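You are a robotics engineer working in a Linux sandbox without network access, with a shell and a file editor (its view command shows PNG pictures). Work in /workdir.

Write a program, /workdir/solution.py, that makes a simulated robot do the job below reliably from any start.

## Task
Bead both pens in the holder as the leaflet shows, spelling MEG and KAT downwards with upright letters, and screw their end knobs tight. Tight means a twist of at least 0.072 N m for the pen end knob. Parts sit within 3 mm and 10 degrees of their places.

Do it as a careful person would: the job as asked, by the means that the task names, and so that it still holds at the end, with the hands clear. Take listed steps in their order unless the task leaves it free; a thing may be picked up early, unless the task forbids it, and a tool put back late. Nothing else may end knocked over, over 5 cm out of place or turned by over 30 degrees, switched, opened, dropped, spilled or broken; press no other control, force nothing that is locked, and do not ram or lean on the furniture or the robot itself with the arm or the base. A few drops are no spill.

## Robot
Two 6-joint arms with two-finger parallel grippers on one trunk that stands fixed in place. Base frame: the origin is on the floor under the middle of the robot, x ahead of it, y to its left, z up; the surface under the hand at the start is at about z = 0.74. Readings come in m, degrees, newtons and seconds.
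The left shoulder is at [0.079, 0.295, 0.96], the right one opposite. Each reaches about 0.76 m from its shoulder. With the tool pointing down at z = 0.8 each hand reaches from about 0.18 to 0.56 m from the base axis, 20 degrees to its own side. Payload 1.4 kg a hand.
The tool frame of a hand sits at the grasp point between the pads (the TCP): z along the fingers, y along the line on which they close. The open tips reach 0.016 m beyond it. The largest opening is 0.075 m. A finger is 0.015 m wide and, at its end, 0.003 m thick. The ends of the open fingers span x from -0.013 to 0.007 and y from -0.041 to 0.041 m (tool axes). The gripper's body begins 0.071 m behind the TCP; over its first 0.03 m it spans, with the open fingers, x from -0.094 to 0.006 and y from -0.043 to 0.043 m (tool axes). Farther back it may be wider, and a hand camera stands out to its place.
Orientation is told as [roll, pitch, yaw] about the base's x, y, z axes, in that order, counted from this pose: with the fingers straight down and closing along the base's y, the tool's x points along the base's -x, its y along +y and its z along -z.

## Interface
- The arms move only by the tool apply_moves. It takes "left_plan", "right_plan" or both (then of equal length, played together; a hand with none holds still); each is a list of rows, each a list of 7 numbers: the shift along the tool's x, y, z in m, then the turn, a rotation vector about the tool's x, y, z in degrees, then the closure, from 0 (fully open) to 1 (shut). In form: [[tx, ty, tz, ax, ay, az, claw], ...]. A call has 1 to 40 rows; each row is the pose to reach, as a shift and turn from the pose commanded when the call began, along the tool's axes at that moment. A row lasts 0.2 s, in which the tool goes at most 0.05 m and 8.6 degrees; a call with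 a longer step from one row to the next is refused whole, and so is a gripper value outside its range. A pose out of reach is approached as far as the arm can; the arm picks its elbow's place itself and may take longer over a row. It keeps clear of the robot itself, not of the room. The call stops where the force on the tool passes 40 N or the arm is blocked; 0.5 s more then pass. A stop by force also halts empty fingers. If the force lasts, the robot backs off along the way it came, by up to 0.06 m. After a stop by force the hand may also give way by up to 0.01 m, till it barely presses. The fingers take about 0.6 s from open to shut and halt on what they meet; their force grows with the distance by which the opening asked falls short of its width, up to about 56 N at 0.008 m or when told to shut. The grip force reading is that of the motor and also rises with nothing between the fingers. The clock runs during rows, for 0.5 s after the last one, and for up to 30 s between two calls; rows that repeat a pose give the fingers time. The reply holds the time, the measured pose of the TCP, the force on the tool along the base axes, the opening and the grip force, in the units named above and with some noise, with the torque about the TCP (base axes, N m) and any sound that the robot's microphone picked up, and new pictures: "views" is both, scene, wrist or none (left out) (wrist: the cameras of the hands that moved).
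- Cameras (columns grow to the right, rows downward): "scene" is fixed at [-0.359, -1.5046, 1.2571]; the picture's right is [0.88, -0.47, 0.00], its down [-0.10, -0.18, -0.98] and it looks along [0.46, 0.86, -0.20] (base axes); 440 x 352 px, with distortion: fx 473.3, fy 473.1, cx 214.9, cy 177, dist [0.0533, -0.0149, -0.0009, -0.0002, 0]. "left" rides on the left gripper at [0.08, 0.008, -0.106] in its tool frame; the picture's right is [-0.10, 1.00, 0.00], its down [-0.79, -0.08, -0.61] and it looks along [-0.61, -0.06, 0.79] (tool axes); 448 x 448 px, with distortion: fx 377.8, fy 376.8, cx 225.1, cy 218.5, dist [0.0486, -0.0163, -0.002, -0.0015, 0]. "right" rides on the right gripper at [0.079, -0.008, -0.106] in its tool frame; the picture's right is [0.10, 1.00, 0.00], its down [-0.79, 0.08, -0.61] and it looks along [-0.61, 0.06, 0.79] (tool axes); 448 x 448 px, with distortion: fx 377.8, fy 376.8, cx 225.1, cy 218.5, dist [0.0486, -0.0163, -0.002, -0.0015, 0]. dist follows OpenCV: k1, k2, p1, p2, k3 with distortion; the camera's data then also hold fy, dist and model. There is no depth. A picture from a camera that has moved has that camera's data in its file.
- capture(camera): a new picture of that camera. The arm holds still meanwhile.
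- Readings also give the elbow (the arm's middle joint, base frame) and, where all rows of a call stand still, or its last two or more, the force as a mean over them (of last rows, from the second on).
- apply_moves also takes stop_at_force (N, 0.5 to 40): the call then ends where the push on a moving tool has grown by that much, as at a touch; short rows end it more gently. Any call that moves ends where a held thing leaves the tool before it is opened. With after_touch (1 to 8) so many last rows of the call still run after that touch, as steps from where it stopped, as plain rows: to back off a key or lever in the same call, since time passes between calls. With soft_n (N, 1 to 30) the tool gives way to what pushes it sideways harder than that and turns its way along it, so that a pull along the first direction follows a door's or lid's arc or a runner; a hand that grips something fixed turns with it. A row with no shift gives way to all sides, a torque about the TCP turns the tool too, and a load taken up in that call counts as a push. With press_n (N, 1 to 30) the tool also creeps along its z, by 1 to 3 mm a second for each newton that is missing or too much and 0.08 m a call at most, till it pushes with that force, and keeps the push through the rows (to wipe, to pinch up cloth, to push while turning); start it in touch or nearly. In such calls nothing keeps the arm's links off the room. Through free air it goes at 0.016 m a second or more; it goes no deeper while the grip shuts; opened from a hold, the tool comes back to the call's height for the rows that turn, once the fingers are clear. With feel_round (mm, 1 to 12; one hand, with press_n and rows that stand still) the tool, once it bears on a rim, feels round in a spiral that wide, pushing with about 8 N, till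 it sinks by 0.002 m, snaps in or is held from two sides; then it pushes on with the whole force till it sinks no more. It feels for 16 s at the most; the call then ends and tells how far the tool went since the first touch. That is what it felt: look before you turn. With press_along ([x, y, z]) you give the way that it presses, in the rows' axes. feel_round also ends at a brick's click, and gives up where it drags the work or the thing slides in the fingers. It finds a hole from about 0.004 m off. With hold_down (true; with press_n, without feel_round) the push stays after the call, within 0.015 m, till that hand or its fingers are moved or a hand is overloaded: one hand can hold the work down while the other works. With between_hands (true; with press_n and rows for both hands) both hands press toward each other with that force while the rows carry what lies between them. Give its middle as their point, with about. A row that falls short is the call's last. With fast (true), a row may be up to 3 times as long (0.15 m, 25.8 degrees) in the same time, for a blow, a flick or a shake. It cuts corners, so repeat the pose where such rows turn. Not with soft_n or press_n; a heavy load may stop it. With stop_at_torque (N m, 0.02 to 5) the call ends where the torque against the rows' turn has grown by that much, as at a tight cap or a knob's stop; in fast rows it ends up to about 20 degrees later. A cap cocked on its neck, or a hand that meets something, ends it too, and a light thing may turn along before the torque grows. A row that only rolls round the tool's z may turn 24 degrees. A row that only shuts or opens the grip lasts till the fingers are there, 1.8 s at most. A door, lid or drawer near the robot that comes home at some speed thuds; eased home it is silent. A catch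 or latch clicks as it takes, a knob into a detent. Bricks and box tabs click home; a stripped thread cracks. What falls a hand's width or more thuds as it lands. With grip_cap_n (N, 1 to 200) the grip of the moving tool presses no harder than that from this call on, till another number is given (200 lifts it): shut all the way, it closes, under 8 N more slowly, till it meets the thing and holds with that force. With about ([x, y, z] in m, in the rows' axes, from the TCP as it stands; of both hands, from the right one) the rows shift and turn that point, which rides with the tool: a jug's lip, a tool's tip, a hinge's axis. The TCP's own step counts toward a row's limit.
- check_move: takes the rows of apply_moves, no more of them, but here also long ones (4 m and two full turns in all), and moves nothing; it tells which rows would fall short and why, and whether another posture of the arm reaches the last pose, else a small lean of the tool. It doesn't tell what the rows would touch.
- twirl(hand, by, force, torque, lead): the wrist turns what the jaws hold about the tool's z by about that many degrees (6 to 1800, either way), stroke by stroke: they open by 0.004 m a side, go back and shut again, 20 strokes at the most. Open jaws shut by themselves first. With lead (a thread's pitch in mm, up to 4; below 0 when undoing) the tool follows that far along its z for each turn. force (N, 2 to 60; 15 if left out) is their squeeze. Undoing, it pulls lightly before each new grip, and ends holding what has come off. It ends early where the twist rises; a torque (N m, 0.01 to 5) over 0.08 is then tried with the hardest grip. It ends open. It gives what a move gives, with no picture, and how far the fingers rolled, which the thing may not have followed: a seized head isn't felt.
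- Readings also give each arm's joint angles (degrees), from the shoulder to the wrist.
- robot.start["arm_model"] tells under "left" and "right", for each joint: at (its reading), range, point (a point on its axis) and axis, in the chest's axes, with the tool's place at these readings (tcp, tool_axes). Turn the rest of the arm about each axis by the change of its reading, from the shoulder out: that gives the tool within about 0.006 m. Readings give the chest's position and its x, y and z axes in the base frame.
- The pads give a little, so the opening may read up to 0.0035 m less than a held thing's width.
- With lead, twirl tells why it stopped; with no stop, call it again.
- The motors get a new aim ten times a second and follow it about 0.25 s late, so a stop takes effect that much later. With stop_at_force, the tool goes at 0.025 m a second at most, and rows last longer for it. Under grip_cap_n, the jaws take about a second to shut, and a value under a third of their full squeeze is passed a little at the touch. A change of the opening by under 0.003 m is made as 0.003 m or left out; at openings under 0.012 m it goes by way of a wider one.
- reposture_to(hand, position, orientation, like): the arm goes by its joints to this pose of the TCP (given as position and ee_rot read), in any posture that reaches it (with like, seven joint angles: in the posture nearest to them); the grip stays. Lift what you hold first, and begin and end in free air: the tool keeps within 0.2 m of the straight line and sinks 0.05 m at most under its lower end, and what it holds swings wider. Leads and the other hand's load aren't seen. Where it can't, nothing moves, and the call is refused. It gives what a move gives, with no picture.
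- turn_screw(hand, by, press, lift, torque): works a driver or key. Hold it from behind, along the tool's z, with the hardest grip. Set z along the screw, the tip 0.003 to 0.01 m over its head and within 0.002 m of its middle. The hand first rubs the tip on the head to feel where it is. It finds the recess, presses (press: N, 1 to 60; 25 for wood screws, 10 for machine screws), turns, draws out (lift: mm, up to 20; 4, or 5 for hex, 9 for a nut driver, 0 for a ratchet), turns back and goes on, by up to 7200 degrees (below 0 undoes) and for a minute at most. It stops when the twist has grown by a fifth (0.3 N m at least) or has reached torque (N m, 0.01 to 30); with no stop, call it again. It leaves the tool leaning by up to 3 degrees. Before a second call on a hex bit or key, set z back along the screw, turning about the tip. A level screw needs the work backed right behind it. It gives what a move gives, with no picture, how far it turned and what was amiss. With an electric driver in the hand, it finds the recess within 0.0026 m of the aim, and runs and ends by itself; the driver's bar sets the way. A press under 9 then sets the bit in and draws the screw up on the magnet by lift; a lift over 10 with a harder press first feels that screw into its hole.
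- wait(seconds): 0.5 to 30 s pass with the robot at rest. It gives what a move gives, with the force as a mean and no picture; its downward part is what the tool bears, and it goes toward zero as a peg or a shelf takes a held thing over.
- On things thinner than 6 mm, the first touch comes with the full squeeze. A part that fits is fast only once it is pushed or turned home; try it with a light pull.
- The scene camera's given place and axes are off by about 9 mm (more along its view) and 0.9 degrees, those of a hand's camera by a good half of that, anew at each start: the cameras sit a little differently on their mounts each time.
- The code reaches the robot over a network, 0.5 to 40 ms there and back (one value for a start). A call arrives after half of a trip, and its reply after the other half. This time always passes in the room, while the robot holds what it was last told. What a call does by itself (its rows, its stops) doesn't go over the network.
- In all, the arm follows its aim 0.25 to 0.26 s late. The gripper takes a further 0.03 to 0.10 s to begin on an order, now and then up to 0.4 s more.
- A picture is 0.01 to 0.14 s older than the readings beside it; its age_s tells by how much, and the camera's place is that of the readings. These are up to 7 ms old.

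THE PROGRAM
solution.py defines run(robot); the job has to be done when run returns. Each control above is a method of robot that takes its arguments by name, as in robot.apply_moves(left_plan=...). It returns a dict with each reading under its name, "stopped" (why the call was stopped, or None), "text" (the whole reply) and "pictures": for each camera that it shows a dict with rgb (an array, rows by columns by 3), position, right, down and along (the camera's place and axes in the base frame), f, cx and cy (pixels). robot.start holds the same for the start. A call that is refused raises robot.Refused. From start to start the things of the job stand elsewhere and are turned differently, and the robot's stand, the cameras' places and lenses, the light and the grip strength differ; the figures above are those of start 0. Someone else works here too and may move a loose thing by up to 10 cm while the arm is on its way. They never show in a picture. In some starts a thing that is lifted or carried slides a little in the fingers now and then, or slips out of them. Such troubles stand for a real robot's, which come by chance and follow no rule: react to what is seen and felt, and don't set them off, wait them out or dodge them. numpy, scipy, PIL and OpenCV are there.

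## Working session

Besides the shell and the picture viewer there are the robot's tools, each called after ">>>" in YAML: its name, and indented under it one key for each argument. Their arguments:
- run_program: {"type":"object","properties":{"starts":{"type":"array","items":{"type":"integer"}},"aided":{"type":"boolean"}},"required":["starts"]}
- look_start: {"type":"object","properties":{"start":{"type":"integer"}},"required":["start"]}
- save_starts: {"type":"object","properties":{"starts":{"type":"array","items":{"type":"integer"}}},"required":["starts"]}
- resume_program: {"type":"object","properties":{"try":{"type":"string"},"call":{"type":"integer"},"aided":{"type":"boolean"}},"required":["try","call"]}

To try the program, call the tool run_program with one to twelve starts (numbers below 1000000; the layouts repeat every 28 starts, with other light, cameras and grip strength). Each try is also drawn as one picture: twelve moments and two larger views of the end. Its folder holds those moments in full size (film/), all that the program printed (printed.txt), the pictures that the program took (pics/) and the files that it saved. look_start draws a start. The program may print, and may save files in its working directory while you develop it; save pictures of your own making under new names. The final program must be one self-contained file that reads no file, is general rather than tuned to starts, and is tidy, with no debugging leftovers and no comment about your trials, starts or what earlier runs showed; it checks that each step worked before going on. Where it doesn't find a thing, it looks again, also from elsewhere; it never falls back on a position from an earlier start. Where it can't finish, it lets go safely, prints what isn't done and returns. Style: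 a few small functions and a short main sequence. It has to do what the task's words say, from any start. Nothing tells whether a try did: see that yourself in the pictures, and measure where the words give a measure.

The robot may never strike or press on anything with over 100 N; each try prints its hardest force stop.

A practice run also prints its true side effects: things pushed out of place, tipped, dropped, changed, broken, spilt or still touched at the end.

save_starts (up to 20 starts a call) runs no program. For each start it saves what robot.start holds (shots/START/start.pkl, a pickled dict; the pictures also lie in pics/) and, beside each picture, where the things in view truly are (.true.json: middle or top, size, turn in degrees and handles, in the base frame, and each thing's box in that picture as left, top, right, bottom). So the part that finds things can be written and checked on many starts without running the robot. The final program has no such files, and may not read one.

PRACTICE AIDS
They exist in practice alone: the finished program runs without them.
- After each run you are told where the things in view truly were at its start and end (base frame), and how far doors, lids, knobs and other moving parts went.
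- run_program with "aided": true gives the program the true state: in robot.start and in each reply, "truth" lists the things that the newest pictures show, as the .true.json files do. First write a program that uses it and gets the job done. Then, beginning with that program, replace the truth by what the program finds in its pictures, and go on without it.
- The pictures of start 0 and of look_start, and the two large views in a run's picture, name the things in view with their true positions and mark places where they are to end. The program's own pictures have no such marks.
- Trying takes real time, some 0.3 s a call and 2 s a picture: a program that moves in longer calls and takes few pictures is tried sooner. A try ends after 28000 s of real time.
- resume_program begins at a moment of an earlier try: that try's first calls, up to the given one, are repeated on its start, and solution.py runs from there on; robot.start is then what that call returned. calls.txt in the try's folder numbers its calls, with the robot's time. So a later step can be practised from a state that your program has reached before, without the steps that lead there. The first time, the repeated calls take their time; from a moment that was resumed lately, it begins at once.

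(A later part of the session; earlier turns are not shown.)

```bash
cd /workdir && wc -l parts/*.py tools/*.py && ls runs | tail -20
```

```text
    23 parts/00_head.py
    84 parts/10_geom.py
    33 parts/20_kin.py
   101 parts/25_arm.py
   100 parts/30_shot.py
    44 parts/32_shapes.py
    70 parts/35_fit.py
   105 parts/40_calibrate.py
   214 parts/50_find.py
    63 parts/55_bench.py
    29 parts/58_survey.py
    62 parts/60_travel.py
   100 parts/65_grasp.py
     0 parts/70_pens.py
    76 parts/75_thread.py
     2 parts/90_main.py
    61 tools/ba.py
    18 tools/ba2.py
    30 tools/base.py
    52 tools/dev.py
    14 tools/e1.py
    14 tools/e10.py
    15 tools/e11.py
    20 tools/e2.py
    28 tools/e3.py
    23 tools/e4.py
    12 tools/e5.py
    17 tools/e6.py
    12 tools/e7.py
    13 tools/e8.py
    23 tools/e9.py
    28 tools/e_grip.py
    12 tools/e_survey.py
    48 tools/fingerfit.py
    14 tools/gold0.py
    27 tools/gold1.py
     9 tools/gold2.py
     6 tools/gold3.py
    36 tools/kin.py
    69 tools/lib.py
    11 tools/mont.py
     7 tools/pics.py
    13 tools/plot.py
    57 tools/sfm.py
     5 tools/stat27.py
     9 tools/sub.py
    12 tools/t1.py
     7 tools/t10.py
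    11 tools/t11.py
    16 tools/t12.py
    17 tools/t13.py
    10 tools/t14.py
    17 tools/t15.py
     5 tools/t16.py
    19 tools/t17.py
    26 tools/t18.py
    17 tools/t19.py
    11 tools/t2.py
    26 tools/t20.py
    24 tools/t21.py
    15 tools/t22.py
    16 tools/t23.py
    11 tools/t24.py
    16 tools/t25.py
     9 tools/t26.py
    17 tools/t27.py
    13 tools/t28.py
    14 tools/t29.py
    14 tools/t3.py
    14 tools/t30.py
     9 tools/t31.py
    10 tools/t32.py
    19 tools/t33.py
    17 tools/t34.py
    32 tools/t35.py
    15 tools/t36.py
     8 tools/t37.py
     9 tools/t38.py
    11 tools/t39.py
    12 tools/t4.py
     7 tools/t40.py
    14 tools/t41.py
    15 tools/t42.py
    12 tools/t5.py
     5 tools/t6.py
     8 tools/t7.py
    21 tools/t8.py
    15 tools/t9.py
  2405 total
011_start20
011_start5
011_start6
011_start8
012_start32
012_start37
012_start38
012_start51
012_start55
013_start55
014_start55
015_start55
016_start55
017_start55
018_start55
019_start55
020_start55
021_start55
022_start55
023_start55
```

```bash
cd /workdir && cat parts/00_head.py parts/10_geom.py parts/20_kin.py parts/25_arm.py parts/30_shot.py
```

```text
"""Beads the two name pens as the leaflet shows and screws their end knobs tight.

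Lengths are in metres and angles in radians. A pose is a 4 x 4 matrix in the base frame.
"""
from copy import copy
from dataclasses import dataclass, field, replace
from functools import cached_property
from itertools import combinations, product

import cv2
import numpy as np
from scipy.optimize import least_squares
from scipy.spatial.transform import Rotation

MM, DEG = 1e-3, np.pi / 180
X, Y, Z = np.eye(3)
TABLE = 0.74


class Trouble(Exception):
    """A step that could not be done."""


# ---------------------------------------------------------------- geometry

def turn(axis, angle):
    return Rotation.from_rotvec(np.multiply.outer(angle, axis)).as_matrix()


def pose(place=(0, 0, 0), axes=np.eye(3)):
    result = np.zeros(np.broadcast_shapes(np.shape(place)[:-1], np.shape(axes)[:-2]) + (4, 4))
    result[..., :3, :3], result[..., :3, 3], result[..., 3, 3] = axes, place, 1
    return result


def carry(frame, points):
    """Points given in a frame (or in each of many frames), in the frame's parent."""
    return points @ np.swapaxes(frame[..., :3, :3], -1, -2) + frame[..., None, :3, 3]


def inverse(frame):
    return np.linalg.inv(frame)


def rotation_vector(axes):
    return Rotation.from_matrix(axes).as_rotvec()


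def shifted(frame, changes):
    """A pose shifted along the base's axes and turned about its own origin."""
    return pose(frame[:3, 3] + changes[..., :3], Rotation.from_rotvec(changes[..., 3:]).as_matrix() @ frame[:3, :3])


def difference(start, end):
    """The change that takes one pose to another."""
    return np.r_[end[:3, 3] - start[:3, 3], rotation_vector(end[:3, :3] @ start[:3, :3].T)]


def between(start, end, count):
    return shifted(start, np.linspace(0, 1, count + 1)[1:, None] * difference(start, end))


def raised(frame, height):
    return pose(height * Z) @ frame


def yaw_of(frame):
    return np.arctan2(frame[1, 0], frame[0, 0])


def unit(vectors):
    return vectors / np.linalg.norm(vectors, axis=-1, keepdims=True)


def wrap(angle, period=2 * np.pi):
    return (angle + period / 2) % period - period / 2


DOWN = np.diag([-1.0, 1.0, -1.0])


def aim(heading, tilt, roll=0.0):
    """Tool axes with the fingers tilted from straight down towards a heading."""
    return turn(Z, heading) @ turn(Y, -np.asarray(tilt)) @ turn(Z, roll) @ DOWN


@dataclass
class Box:
    pose: np.ndarray
    half: np.ndarray

    def distance(self, points):
        beyond = np.abs((points - self.pose[:3, 3]) @ self.pose[:3, :3]) - self.half
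        return np.linalg.norm(np.maximum(beyond, 0), axis=-1) + np.minimum(beyond.max(-1), 0)

    def hides(self, points, eye):
        start, rays = (eye - self.pose[:3, 3]) @ self.pose[:3, :3], (points - eye) @ self.pose[:3, :3] + 1e-12
        inner = np.sign(rays) * (self.half - 2 * MM)
        enters, leaves = ((-inner - start) / rays).max(-1), ((inner - start) / rays).min(-1)
        return (enters < np.minimum(leaves, 1)) & (leaves > 0)


def box_round(frame, parts):
    low, high = np.vstack(parts).min(0), np.vstack(parts).max(0)
    return Box(frame @ pose((low + high) / 2), (high - low) / 2)


# ---------------------------------------------------------------- the arms

SHOULDER, UPPER_ARM, FOREARM, WRIST = 0.02 * X, 0.264 * Z, 0.245 * X + 0.06 * Z, -0.074 * Z
HAND = np.array([-0.044, 0, -0.1663])
JOINT_AXES = (Z, Y, Y, Y, X, Z)
JOINT_RANGE = np.array([[-140, -86, -75, -176.5, -85, -115], [140, 116, 83, -3.5, 85, 115]]) * DEG


def links(base, joints):
    """The frames of the six joints and of the tool, for one posture or many."""
    offsets = (base, SHOULDER, UPPER_ARM, FOREARM, WRIST, 0 * Z)
    frames = [np.eye(4)]
    for offset, axis, angle in zip(offsets, JOINT_AXES, np.moveaxis(joints, -1, 0)):
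        frames.append(frames[-1] @ pose(offset, turn(axis, angle)))
    return frames[1:] + [frames[-1] @ pose(HAND, DOWN)]


def posture(base, tool):
    """The joint angles, elbow up, for one tool pose or many; NaN where it is too far."""
    axes = tool[..., :3, :3] @ DOWN
    wrist = tool[..., :3, 3] - axes @ HAND - base
    swing = np.arctan2(wrist[..., 1], wrist[..., 0])
    pitch, side, roll = Rotation.from_matrix(turn(Z, -swing) @ axes).as_euler("YXZ").T
    out = np.hypot(wrist[..., 0], wrist[..., 1]) - SHOULDER[0] - WRIST[2] * np.sin(pitch)
    up = wrist[..., 2] - WRIST[2] * np.cos(pitch)
    upper, fore = UPPER_ARM[2], np.linalg.norm(FOREARM)
    cosine = (out ** 2 + up ** 2 - upper ** 2 - fore ** 2) / (2 * upper * fore)
    bend = np.arccos(np.where(np.abs(cosine) <= 1, cosine, np.nan))
    shoulder = np.arctan2(out, up) - np.arctan2(fore * np.sin(bend), upper + fore * np.cos(bend))
    elbow = bend - np.arctan2(FOREARM[0], FOREARM[2])
    return np.stack([swing, shoulder, elbow, pitch - shoulder - elbow, side, roll], -1)


OPENING = 75 * MM
ROW_SHIFT, ROW_TURN = 36 * MM, 7 * DEG


class Arm:
    """One arm: its last readings, its calibration and its moves, all in true poses."""

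    def __init__(self, robot, name):
        self.robot, self.name, self.reading = robot, name, robot.start
        self.side = 1 if name == "left" else -1
        self.base = np.array(robot.start["chest position"]) + [0.06, 0.3 * self.side, 0]
        self.offsets, self.sag, self.stand = np.zeros(6), np.zeros(6), np.eye(4)
        camera = robot.start["pictures"][name]
        axes = Rotation.from_matrix(np.c_[camera["right"], camera["down"], camera["along"]]).as_matrix()
        self.mount = inverse(self.told) @ pose(camera["position"], axes)
        self.claw, self.held, self.balance, self.screens = 0.0, None, np.ones(3), []

    def read(self, what):
        return self.reading[f"{self.name}_{what}"]

    @property
    def motors(self):
        angles = np.delete(self.read("joint angles"), 2) - [0, 0, 90, 90, 90, 0]
        return angles * [-self.side, 1, 1, 1, self.side, self.side] * DEG

    @property
    def told(self):
        """The tool's pose as the motors tell it."""
        axes = Rotation.from_euler("xyz", self.read("ee_rot"), degrees=True).as_matrix()
        return pose(self.read("position"), axes @ DOWN)

    @property
    def tool(self):
        return self.correction(self.motors) @ self.told

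    def bend(self, joints):
        """How far the joints truly lie from their readings: offsets, and sag under the hand's weight."""
        frames = links(self.base, joints)
        levers = [np.cross(frame[..., :3, :3] @ axis, frames[-1][..., :3, 3] - frame[..., :3, 3])[..., 2]
                  for frame, axis in zip(frames, JOINT_AXES)]
        return self.offsets - self.sag * np.stack(levers, -1)

    def correction(self, motors, play=0.0):
        true = self.stand @ links(self.base, motors + self.bend(motors) + play)[-1]
        return true @ inverse(links(self.base, motors)[-1])

    def motors_for(self, tools):
        joints = np.nan_to_num(posture(self.base, inverse(self.stand) @ tools), nan=np.pi)
        return joints - self.bend(joints)

    def reaches(self, tools):
        motors = self.motors_for(tools)
        return ((motors > JOINT_RANGE[0]) & (motors < JOINT_RANGE[1])).all(-1)

    def play(self, steps, claws=None, **options):
        """Plays rows, given as poses seen from the tool; returns why they were stopped, or None."""
        claws = [self.claw] * len(steps) if claws is None else claws
        rows = np.c_[steps[:, :3, 3], rotation_vector(steps[:, :3, :3]) / DEG, claws]
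        self.reading = self.robot.apply_moves(**{f"{self.name}_plan": rows.tolist()}, **options)
        self.claw = float(claws[-1])
        return self.reading["stopped"]

    def follow(self, motors, pace=1.0, **options):
        """Goes through postures that lie close together, at a share of the greatest pace."""
        tools = links(self.base, motors)[-1]
        tools = np.concatenate([self.told[None], tools])
        steps = inverse(tools[:-1]) @ tools[1:]
        effort = np.maximum(np.linalg.norm(steps[:, :3, 3], axis=1) / ROW_SHIFT,
                            np.linalg.norm(rotation_vector(steps[:, :3, :3]), axis=1) / ROW_TURN)
        total = np.r_[0, np.cumsum(effort)]
        picks = np.searchsorted(total, np.linspace(0, total[-1], int(total[-1] / pace) + 2)[1:] - 1e-9)
        for part in np.array_split(picks, len(picks) // 40 + 1):
            stopped = self.play(inverse(self.told) @ tools[part], **options)
            if stopped:
                return stopped

    def glide(self, tool, **options):
        """Goes to a pose by the joints."""
        return self.follow(np.linspace(self.motors, self.motors_for(tool), 200), **options)

    def line(self, tool, pace=0.25, **options):
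        """Goes straight to a pose."""
        return self.follow(self.motors_for(between(self.tool, tool, 200)), pace, **options)

    def settle(self, tool, within=0.6 * MM, tries=8):
        """Goes straight to a pose, and nudges the tool while the soft joints leave it off; its height counts half."""
        self.line(tool)
        for _ in range(tries):
            change = difference(self.tool, tool)
            if np.linalg.norm(change[:3] * [1, 1, 0.5]) < within:
                break
            self.line(shifted(self.tool, 0.6 * change))

    def open_to(self, width, rows=1, **options):
        return self.play(np.tile(np.eye(4), (rows, 1, 1)), [1 - width / OPENING] * rows, **options)

    def look(self):
        self.play(np.eye(4)[None], views="wrist")
        return Shot(self, self.reading["pictures"][self.name])


# ---------------------------------------------------------------- pictures

def sample(picture, pixels):
    pixels = np.asarray(pixels, np.float32)
    values = cv2.remap(picture, pixels.reshape(-1, pixels.shape[-2], 2), None, cv2.INTER_LINEAR)
    return values.reshape(pixels.shape[:-1] + picture.shape[2:])


class Shot:
    """A picture of a hand camera, with the arm's state when it was taken."""

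    def __init__(self, arm, picture):
        self.arm, self.motors, self.told, self.width = arm, arm.motors, arm.told, arm.read("grip_width")
        self.rgb = np.asarray(picture["rgb"], np.uint8)
        self.lens = np.array([[picture["f"], 0, picture["cx"]], [0, picture["fy"], picture["cy"]], [0, 0, 1]])
        self.distortion, self.screens = np.asarray(picture["dist"], float), arm.screens
        self.place()

    def place(self, play=0.0):
        self.tool = self.arm.correction(self.motors, play) @ self.told

    @property
    def camera(self):
        return self.tool @ self.arm.mount

    @property
    def eye(self):
        return self.camera[:3, 3]

    def from_hand(self):
        """The same shot with the tool's frame in place of the base frame."""
        view = copy(self)
        view.tool, view.screens = np.eye(4), []
        return view

    def pixels(self, points):
        seen = (points - self.eye) @ self.camera[:3, :3]
        x, y = np.moveaxis(np.clip(seen[..., :2] / np.maximum(seen[..., 2:], MM), -1.2, 1.2), -1, 0)
        k1, k2, p1, p2, _ = self.distortion
        r2 = x * x + y * y
        radial = 1 + k1 * r2 + k2 * r2 * r2
        bent = [x * radial + 2 * p1 * x * y + p2 * (r2 + 2 * x * x), y * radial + 2 * p2 * x * y + p1 * (r2 + 2 * y * y)]
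        return np.stack(bent, -1) * np.diag(self.lens)[:2] + self.lens[:2, 2]

    def sights(self, pixels):
        """The directions of pixels in the camera's frame."""
        flat = cv2.undistortPoints(np.reshape(pixels, (-1, 1, 2)).astype(float), self.lens, self.distortion)[:, 0]
        return unit(np.c_[flat, np.ones(len(flat))])

    @cached_property
    def lab(self):
        return cv2.cvtColor(np.float32(self.rgb * self.arm.balance / 255), cv2.COLOR_RGB2Lab)

    @cached_property
    def spottiness(self):
        """How well each pixel is ringed by edges that face it from about a bead's radius."""
        reach = np.moveaxis(np.mgrid[-16:17, -16:17], 0, -1)[..., ::-1]
        sides = []
        for x, y, _ in ring(1, corners=12):
            facing = np.sqrt(np.maximum(self.slopes @ np.float32([x * x - y * y, 2 * x * y, y * y - x * x]), 0))
            ray = np.exp(-((reach @ [x, y] - 8.5) / 4.5) ** 4 - (reach @ [-y, x] / 2) ** 2)
            sides.append(np.log1p(cv2.filter2D(facing, -1, ray / ray.sum()).clip(0)))
        return np.sort(sides, 0)[:6].mean(0)

    @cached_property
    def slopes(self):
        smooth = cv2.GaussianBlur(self.lab, (0, 0), 0.7)
        dx, dy = cv2.Scharr(smooth, -1, 1, 0) / 32, cv2.Scharr(smooth, -1, 0, 1) / 32
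        return np.dstack([(dx * dx).sum(2), 2 * (dx * dy).sum(2), (dy * dy).sum(2)])

    def edges(self, pixels, normals):
        """The energy of the edges across the normals at some pixels; that of the grain is under 1."""
        x, y = normals.T
        energy = (sample(self.slopes, pixels) * np.c_[x * x, x * y, y * y]).sum(-1)
        return np.maximum(energy, 0) / 4

    @cached_property
    def clear(self):
        """Where the picture is free of the gripper."""
        mask = self.without(both_fingers(FINGER, self.width) + PALM, self.tool)
        return cv2.erode(mask, np.ones((9, 9), np.uint8), borderValue=0)

    def without(self, parts, frame):
        mask = np.ones(self.rgb.shape[:2], np.uint8)
        for part in parts:
            hull = cv2.convexHull(self.pixels(carry(frame, part)).astype(np.float32))
            cv2.fillConvexPoly(mask, np.round(hull).astype(np.int32), 0)
        return mask

    def sees(self, points):
        seen = sample(self.clear, self.pixels(points)) > 0
        for box in self.screens:
            seen &= ~box.hides(points, self.eye)
        return seen

    def on_level(self, pixels, height):
        rays = self.sights(pixels) @ self.camera[:3, :3].T
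        return self.eye + rays * (height - self.eye[2]) / np.minimum(rays[:, 2:], -1e-3)
```

```bash
cd /workdir && cat parts/32_shapes.py parts/35_fit.py parts/40_calibrate.py
```

```text
# ---------------------------------------------------------------- shapes, as lists of convex parts

def ring(radius, height=0.0, corners=24):
    angles = np.arange(corners) * 2 * np.pi / corners
    return np.c_[radius * np.cos(angles), radius * np.sin(angles), np.full(corners, height)]


def lathed(*profile, corners=24):
    return np.vstack([ring(radius, height, corners) for radius, height in profile])


def block(length, width, low, high):
    return np.array(list(product((-length / 2, length / 2), (-width / 2, width / 2), (low, high))))


def in_mm(*parts):
    return [part * MM for part in parts]


HOLES = [ring(2.65, 7), ring(2.65, -7)]
CUBE = in_mm(block(14, 14, -7, 7), block(14, 14, 7, 7), block(14, 14, -7, -7), *HOLES)
ROUND = in_mm(lathed(*[(np.sqrt(8.5 ** 2 - z ** 2), z) for z in np.linspace(-7, 7, 9)]), *HOLES)
KNOB = in_mm(lathed((7, -7.7), (7, 2), (6.4, 4.6), (5.2, 6.4), (3, 7.5), (0, 7.8)), ring(7, -7.7))
# A pen has its origin at its foot; the blocks have theirs in the middle of their tops.
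PEN_LENGTH, COLLAR, BEAD = 155 * MM, 78 * MM, 14 * MM
PEN = in_mm(lathed((6.35, 40), (6.35, 76), corners=6), ring(6.25, 78), lathed((2, 78), (2, 148)), lathed((2.1, 148), (2.1, 153.7), (1, 155)))
SOCKETS, RACK_HOLES = np.array([40 * Y, -40 * Y]) * MM, np.array([35 * Y, -35 * Y]) * MM
HOLDER = in_mm(block(50, 150, -46, 0), block(50, 150, 0, 0), *[ring(6.9, corners=6) + socket / MM for socket in SOCKETS])
RACK = in_mm(block(60, 130, -40, 0), block(60, 130, 0, 0))
BOARD = in_mm(block(152, 152, -6, 0), block(152, 152, 0, 0))

FINGER_EDGES = in_mm(np.array([[6.4, 2.5, 13.9], [6.35, 7.4, -13.4]]), np.array([[6.35, 7.4, -13.4], [6.2, 22.6, -49.6]]),
                     np.array([[6.4, -0.3, 13.9], [-3.2, 0, 14.4], [-15.7, 0, 1.8], [-32.4, 1.2, -16.4], [6.4, 1, -16.6]]))
FINGER = in_mm(np.array([[6.4, 2.5, 13.9], [6.4, -0.3, 13.9], [-3.2, 0, 14.4], [-3.2, 2.5, 14.4], [6.4, 7.4, -13.4],
                         [6.4, 0.8, -13.4], [-29.5, 1, -13.4], [-29.5, 6, -13.4]]),
               np.array([[6.4, 7.4, -13.4], [6.4, 0.8, -13.4], [-29.5, 1, -13.4], [-29.5, 6, -13.4], [6.2, 25, -55],
                         [6.2, 25, -75], [6.2, 3.5, -75], [-72, 3.5, -60], [-72, 20, -60]]))
PALM = in_mm(np.array(list(product((-60, 8), (-48, 48), (-100, -67)))))


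def both_fingers(parts, width):
    return [(part + width / 2 * Y) * [1, side, 1] for part in parts for side in (1, -1)]


# ---------------------------------------------------------------- fitting shapes to edges

def outline(shot, parts, frame, most=90):
    """Points along the outlines of a shape's parts, in its own frame, and the normals there in the picture."""
    points, normals = [], []
    for part in parts:
        pixels = shot.pixels(carry(frame, part))
        corners = cv2.convexHull(pixels.astype(np.float32), returnPoints=False)[:, 0]
        corners = np.r_[corners, corners[0]]
        sides = np.diff(pixels[corners], axis=0)
        way = np.r_[0, np.cumsum(np.linalg.norm(sides, axis=1))]
        stops = np.linspace(0, way[-1], int(np.clip(way[-1] / 1.5, 8, most)), endpoint=False)
        points.append(np.stack([np.interp(stops, way, column) for column in part[corners].T], -1))
        normals.append(unit(sides[np.searchsorted(way, stops, "right") - 1] @ [[0, -1], [1, 0]]))
    points, normals = np.vstack(points), np.vstack(normals)
    seen = shot.sees(carry(frame, points))
    return points[seen], normals[seen]


def fit(shots, parts, guess, doubt, reach=2.0, wobble=0.6, most=90):
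    """The pose near a guess that lays a shape's outlines on the edges in the shots, and their mean strength.

    doubt is the spread of the guess, as six numbers or as independent rows of shift and turn. Edges are
    sought within reach pixels at first, and each shot as a whole may lie off by wobble pixels.
    """
    doubt = np.diag(doubt) if np.ndim(doubt) == 1 else np.asarray(doubt)
    size, probes = len(doubt), np.linspace(-2.5, 2.5, 21)[:, None]
    state, nudges = np.zeros(size + 2 * len(shots)), np.r_[np.zeros((1, size)), 0.01 * np.eye(size)]
    for blur in np.r_[np.geomspace(reach, 0.6, int(4 + 4 * np.log(reach / 0.6))), 0.6, 0.6]:
        frames = shifted(guess, (state[:size] + nudges) @ doubt)
        pull, stiffness, strengths = -state, np.eye(len(state)), [np.zeros(1)]
        for k, shot in enumerate(shots):
            points, normals = outline(shot, parts(shot) if callable(parts) else parts, frames[0], most)
            if not len(points):
                continue
            own = slice(size + 2 * k, size + 2 * k + 2)
            pixels = shot.pixels(carry(frames, points)) + wobble * state[own]
            rates = np.zeros((len(points), len(state)))
            rates[:, :size], rates[:, own] = ((pixels[1:] - pixels[0]) * normals).sum(-1).T / 0.01, wobble * normals
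            energy = shot.edges(pixels[0] + blur * probes[..., None] * normals, normals)
            belief = (1 + energy) * np.exp(-probes ** 2 / 2)
            belief /= belief.sum(0)
            middle = (belief * probes).sum(0)
            sharpness = np.clip(1 - (belief * (probes - middle) ** 2).sum(0), 0.3, 1)
            pull = pull + rates.T @ middle / blur
            stiffness = stiffness + (rates.T * sharpness) @ rates / blur ** 2
            strengths.append(0.5 * np.log1p(energy[10]))
        state = state + np.linalg.solve(stiffness, pull)
    return shifted(guess, state[:size] @ doubt), np.concatenate(strengths).mean()


def spot(shot, parts, guess, reach):
    """The guess, shifted across the view by up to reach, to where a shape's outlines meet the strongest edges."""
    points, normals = outline(shot, parts, guess)
    if not len(points):
        return guess
    points = carry(guess, points)
    pixel = (points.mean(0) - shot.eye) @ shot.camera[:3, 2] / shot.lens[0, 0]
    steps = np.arange(-int(reach / pixel), int(reach / pixel) + 1)
    shifts = np.array(list(product(steps, steps)))
    scores = np.log1p(shot.edges(shot.pixels(points) + shifts[:, None], normals)).mean(1)
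    best = shifts[np.argmax(scores - 0.2 * (shifts ** 2).sum(1) * (pixel / reach) ** 2)]
    return pose(shot.camera[:3, :2] @ best * pixel) @ guess


def upright(across, up=0.0, yaw=0.0, lean=0.0):
    """The doubt about a standing thing's pose."""
    return np.array([across, across, up, lean, lean, yaw])


# ---------------------------------------------------------------- calibration

# An arm's errors: joint offsets, sag, shift and turn of its stand, shift and turn of its camera about the fingers.
ARM_USUAL = np.r_[[0] * 6, [0, 0.019, 0.002, 0.014, 0.015, 0], [0, 0, -3 * MM], [0, -0.8 * DEG, 0], [0] * 6]
ARM_DOUBT = np.r_[np.array([0.4, 1, 1, 3, 2, 2.5]) * DEG, [0.005] * 6, np.array([15, 4, 5]) * MM,
                  np.array([0.2, 0.4, 0.01]) * DEG, np.array([0.4, 0.4, 0.8]) * MM, [0.2 * DEG] * 3]
PLAY = 0.07 * DEG
PIXEL = 1 / 380


def softened(errors):
    """Errors, counted in their spreads, with the large ones tamed."""
    return np.sign(errors) * np.sqrt(2 * np.log1p(errors ** 2 / 2))


def best_matches(looks, others):
    """For each feature, the one among the others that clearly looks most like it, or -1."""
    nearest = cv2.BFMatcher().knnMatch(looks, others, k=2)
    return np.array([a.trainIdx if a.distance < 0.8 * b.distance else -1 for a, b in nearest])


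def shared_sights(shots):
    """Features seen in two shots: the shots' numbers, the two sights, and whether the pair agrees on it."""
    sift = cv2.SIFT_create(contrastThreshold=0.02, edgeThreshold=6, enable_precise_upscale=True)
    features = []
    for shot in shots:
        grey = cv2.cvtColor(shot.rgb, cv2.COLOR_RGB2GRAY)
        points, looks = sift.compute(grey, [p for p in sift.detect(grey, shot.clear) if 1.9 < p.size < 9])
        if len(points) > 20:
            features.append((shots.index(shot), shot.sights(cv2.KeyPoint_convert(points)), np.sqrt(looks)))
    found = []
    for (i, sights_i, looks_i), (j, sights_j, looks_j) in combinations(features, 2):
        there, back = best_matches(looks_i, looks_j), best_matches(looks_j, looks_i)
        mutual = (there >= 0) & (back[there] == np.arange(len(there)))
        a, b = np.hsplit(np.unique(np.c_[sights_i[mutual], sights_j[there[mutual]]], axis=0), 2)
        plausible = np.abs(ray_gaps(shots[i].camera, a, shots[j].camera, b)) < 0.1
        a, b = a[plausible], b[plausible]
        agreed = np.zeros(len(a), bool)
        if len(a) >= 15:
            _, inliers = cv2.findEssentialMat(a[:, :2] / a[:, 2:], b[:, :2] / b[:, 2:], np.eye(3), threshold=0.8 * PIXEL)
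            if inliers is not None and inliers.sum() >= 12:
                agreed = inliers[:, 0] > 0
        found.append((np.full(len(a), i), a, np.full(len(a), j), b, agreed))
    if sum(pair[-1].any() for pair in found) < len(shots) / 2:
        raise Trouble("the pictures have too little in common to calibrate the arms")
    return [np.concatenate(column) for column in zip(*found)]


def ray_gaps(cameras_a, sights_a, cameras_b, sights_b):
    """The angles by which pairs of rays miss each other."""
    a = (cameras_a[..., :3, :3] @ sights_a[..., None])[..., 0]
    b = (cameras_b[..., :3, :3] @ sights_b[..., None])[..., 0]
    line = unit(cameras_b[..., :3, 3] - cameras_a[..., :3, 3])
    across_a, across_b = np.cross(line, a), np.cross(line, b)
    return (across_a * b).sum(-1) / np.sqrt((across_a ** 2 + across_b ** 2).sum(-1))


def find_mount(shots):
    """How a hand's camera truly sits, from the outline of the fingers, both nearly shut and open, in its shots."""
    views = []
    for group in ([s for s in shots if s.width < 30 * MM], [s for s in shots if s.width > 30 * MM]):
        view = group[0].from_hand()
        view.slopes, view.clear = np.median([shot.slopes for shot in group], axis=0), np.ones_like(view.clear)
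        view.width = np.mean([shot.width for shot in group])
        views.append(view)
    seen, _ = fit(views, lambda view: both_fingers(FINGER_EDGES[:2], view.width), np.eye(4),
                  [4 * MM] * 3 + [0.3 * DEG] * 3, reach=16, wobble=0)
    seen, strength = fit(views, lambda view: both_fingers(FINGER_EDGES, view.width), seen,
                         [1 * MM] * 3 + [0.1 * DEG] * 3, reach=2, wobble=0)
    note('finger strength', round(strength, 2))
    return inverse(seen) @ view.camera


def calibrate(arms, shots):
    """Finds the errors of the arms and their cameras with which all shots show one and the same room."""
    for arm in arms:
        own = [shot for shot in shots if shot.arm is arm]
        colours = np.vstack([shot.rgb[::4, ::4][shot.clear[::4, ::4] > 0] for shot in own]) + 1.0
        arm.balance = 1 / np.median(colours / colours.mean(1, keepdims=True), axis=0)
        arm.mount = find_mount(own)
    mounts = [arm.mount for arm in arms]
    i, a, j, b, used = shared_sights(shots)
    motors, told = np.array([shot.motors for shot in shots]), np.array([shot.told for shot in shots])
    owners = [np.array([shot.arm is arm for shot in shots]) for arm in arms]
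    split = len(arms) * len(ARM_DOUBT)

    def gaps(errors):
        plays, cameras = errors[split:].reshape(-1, 6) * PLAY, told.copy()
        for arm, own, mount, values in zip(arms, owners, mounts, errors[:split].reshape(len(arms), -1)):
            arm.offsets, arm.sag, stand, slip = (ARM_USUAL + values * ARM_DOUBT).reshape(4, 6)
            arm.stand = shifted(pose(arm.base), stand) @ pose(-arm.base)
            arm.mount = shifted(np.eye(4), slip) @ mount
            cameras[own] = arm.correction(motors[own], plays[own]) @ told[own] @ arm.mount
        return ray_gaps(cameras[i], a, cameras[j], b) / PIXEL

    errors = np.zeros(split + len(shots) * 6)
    for spread in (4.0, 1.0, 0.3):
        errors = least_squares(lambda e: np.r_[softened(gaps(e)[used] / spread), e], errors, max_nfev=6).x
        used = np.abs(gaps(errors)) < 3 * spread
    for shot, play in zip(shots, errors[split:].reshape(-1, 6) * PLAY):
        shot.place(play)
    note('calibration', used.sum(), len(used), np.median(np.abs(gaps(errors)[used])).round(3), 'play', errors[split:].std().round(2))
    for arm in arms: note(arm.name, arm.offsets / DEG, arm.sag, arm.mount[:3, 3] / MM)
```

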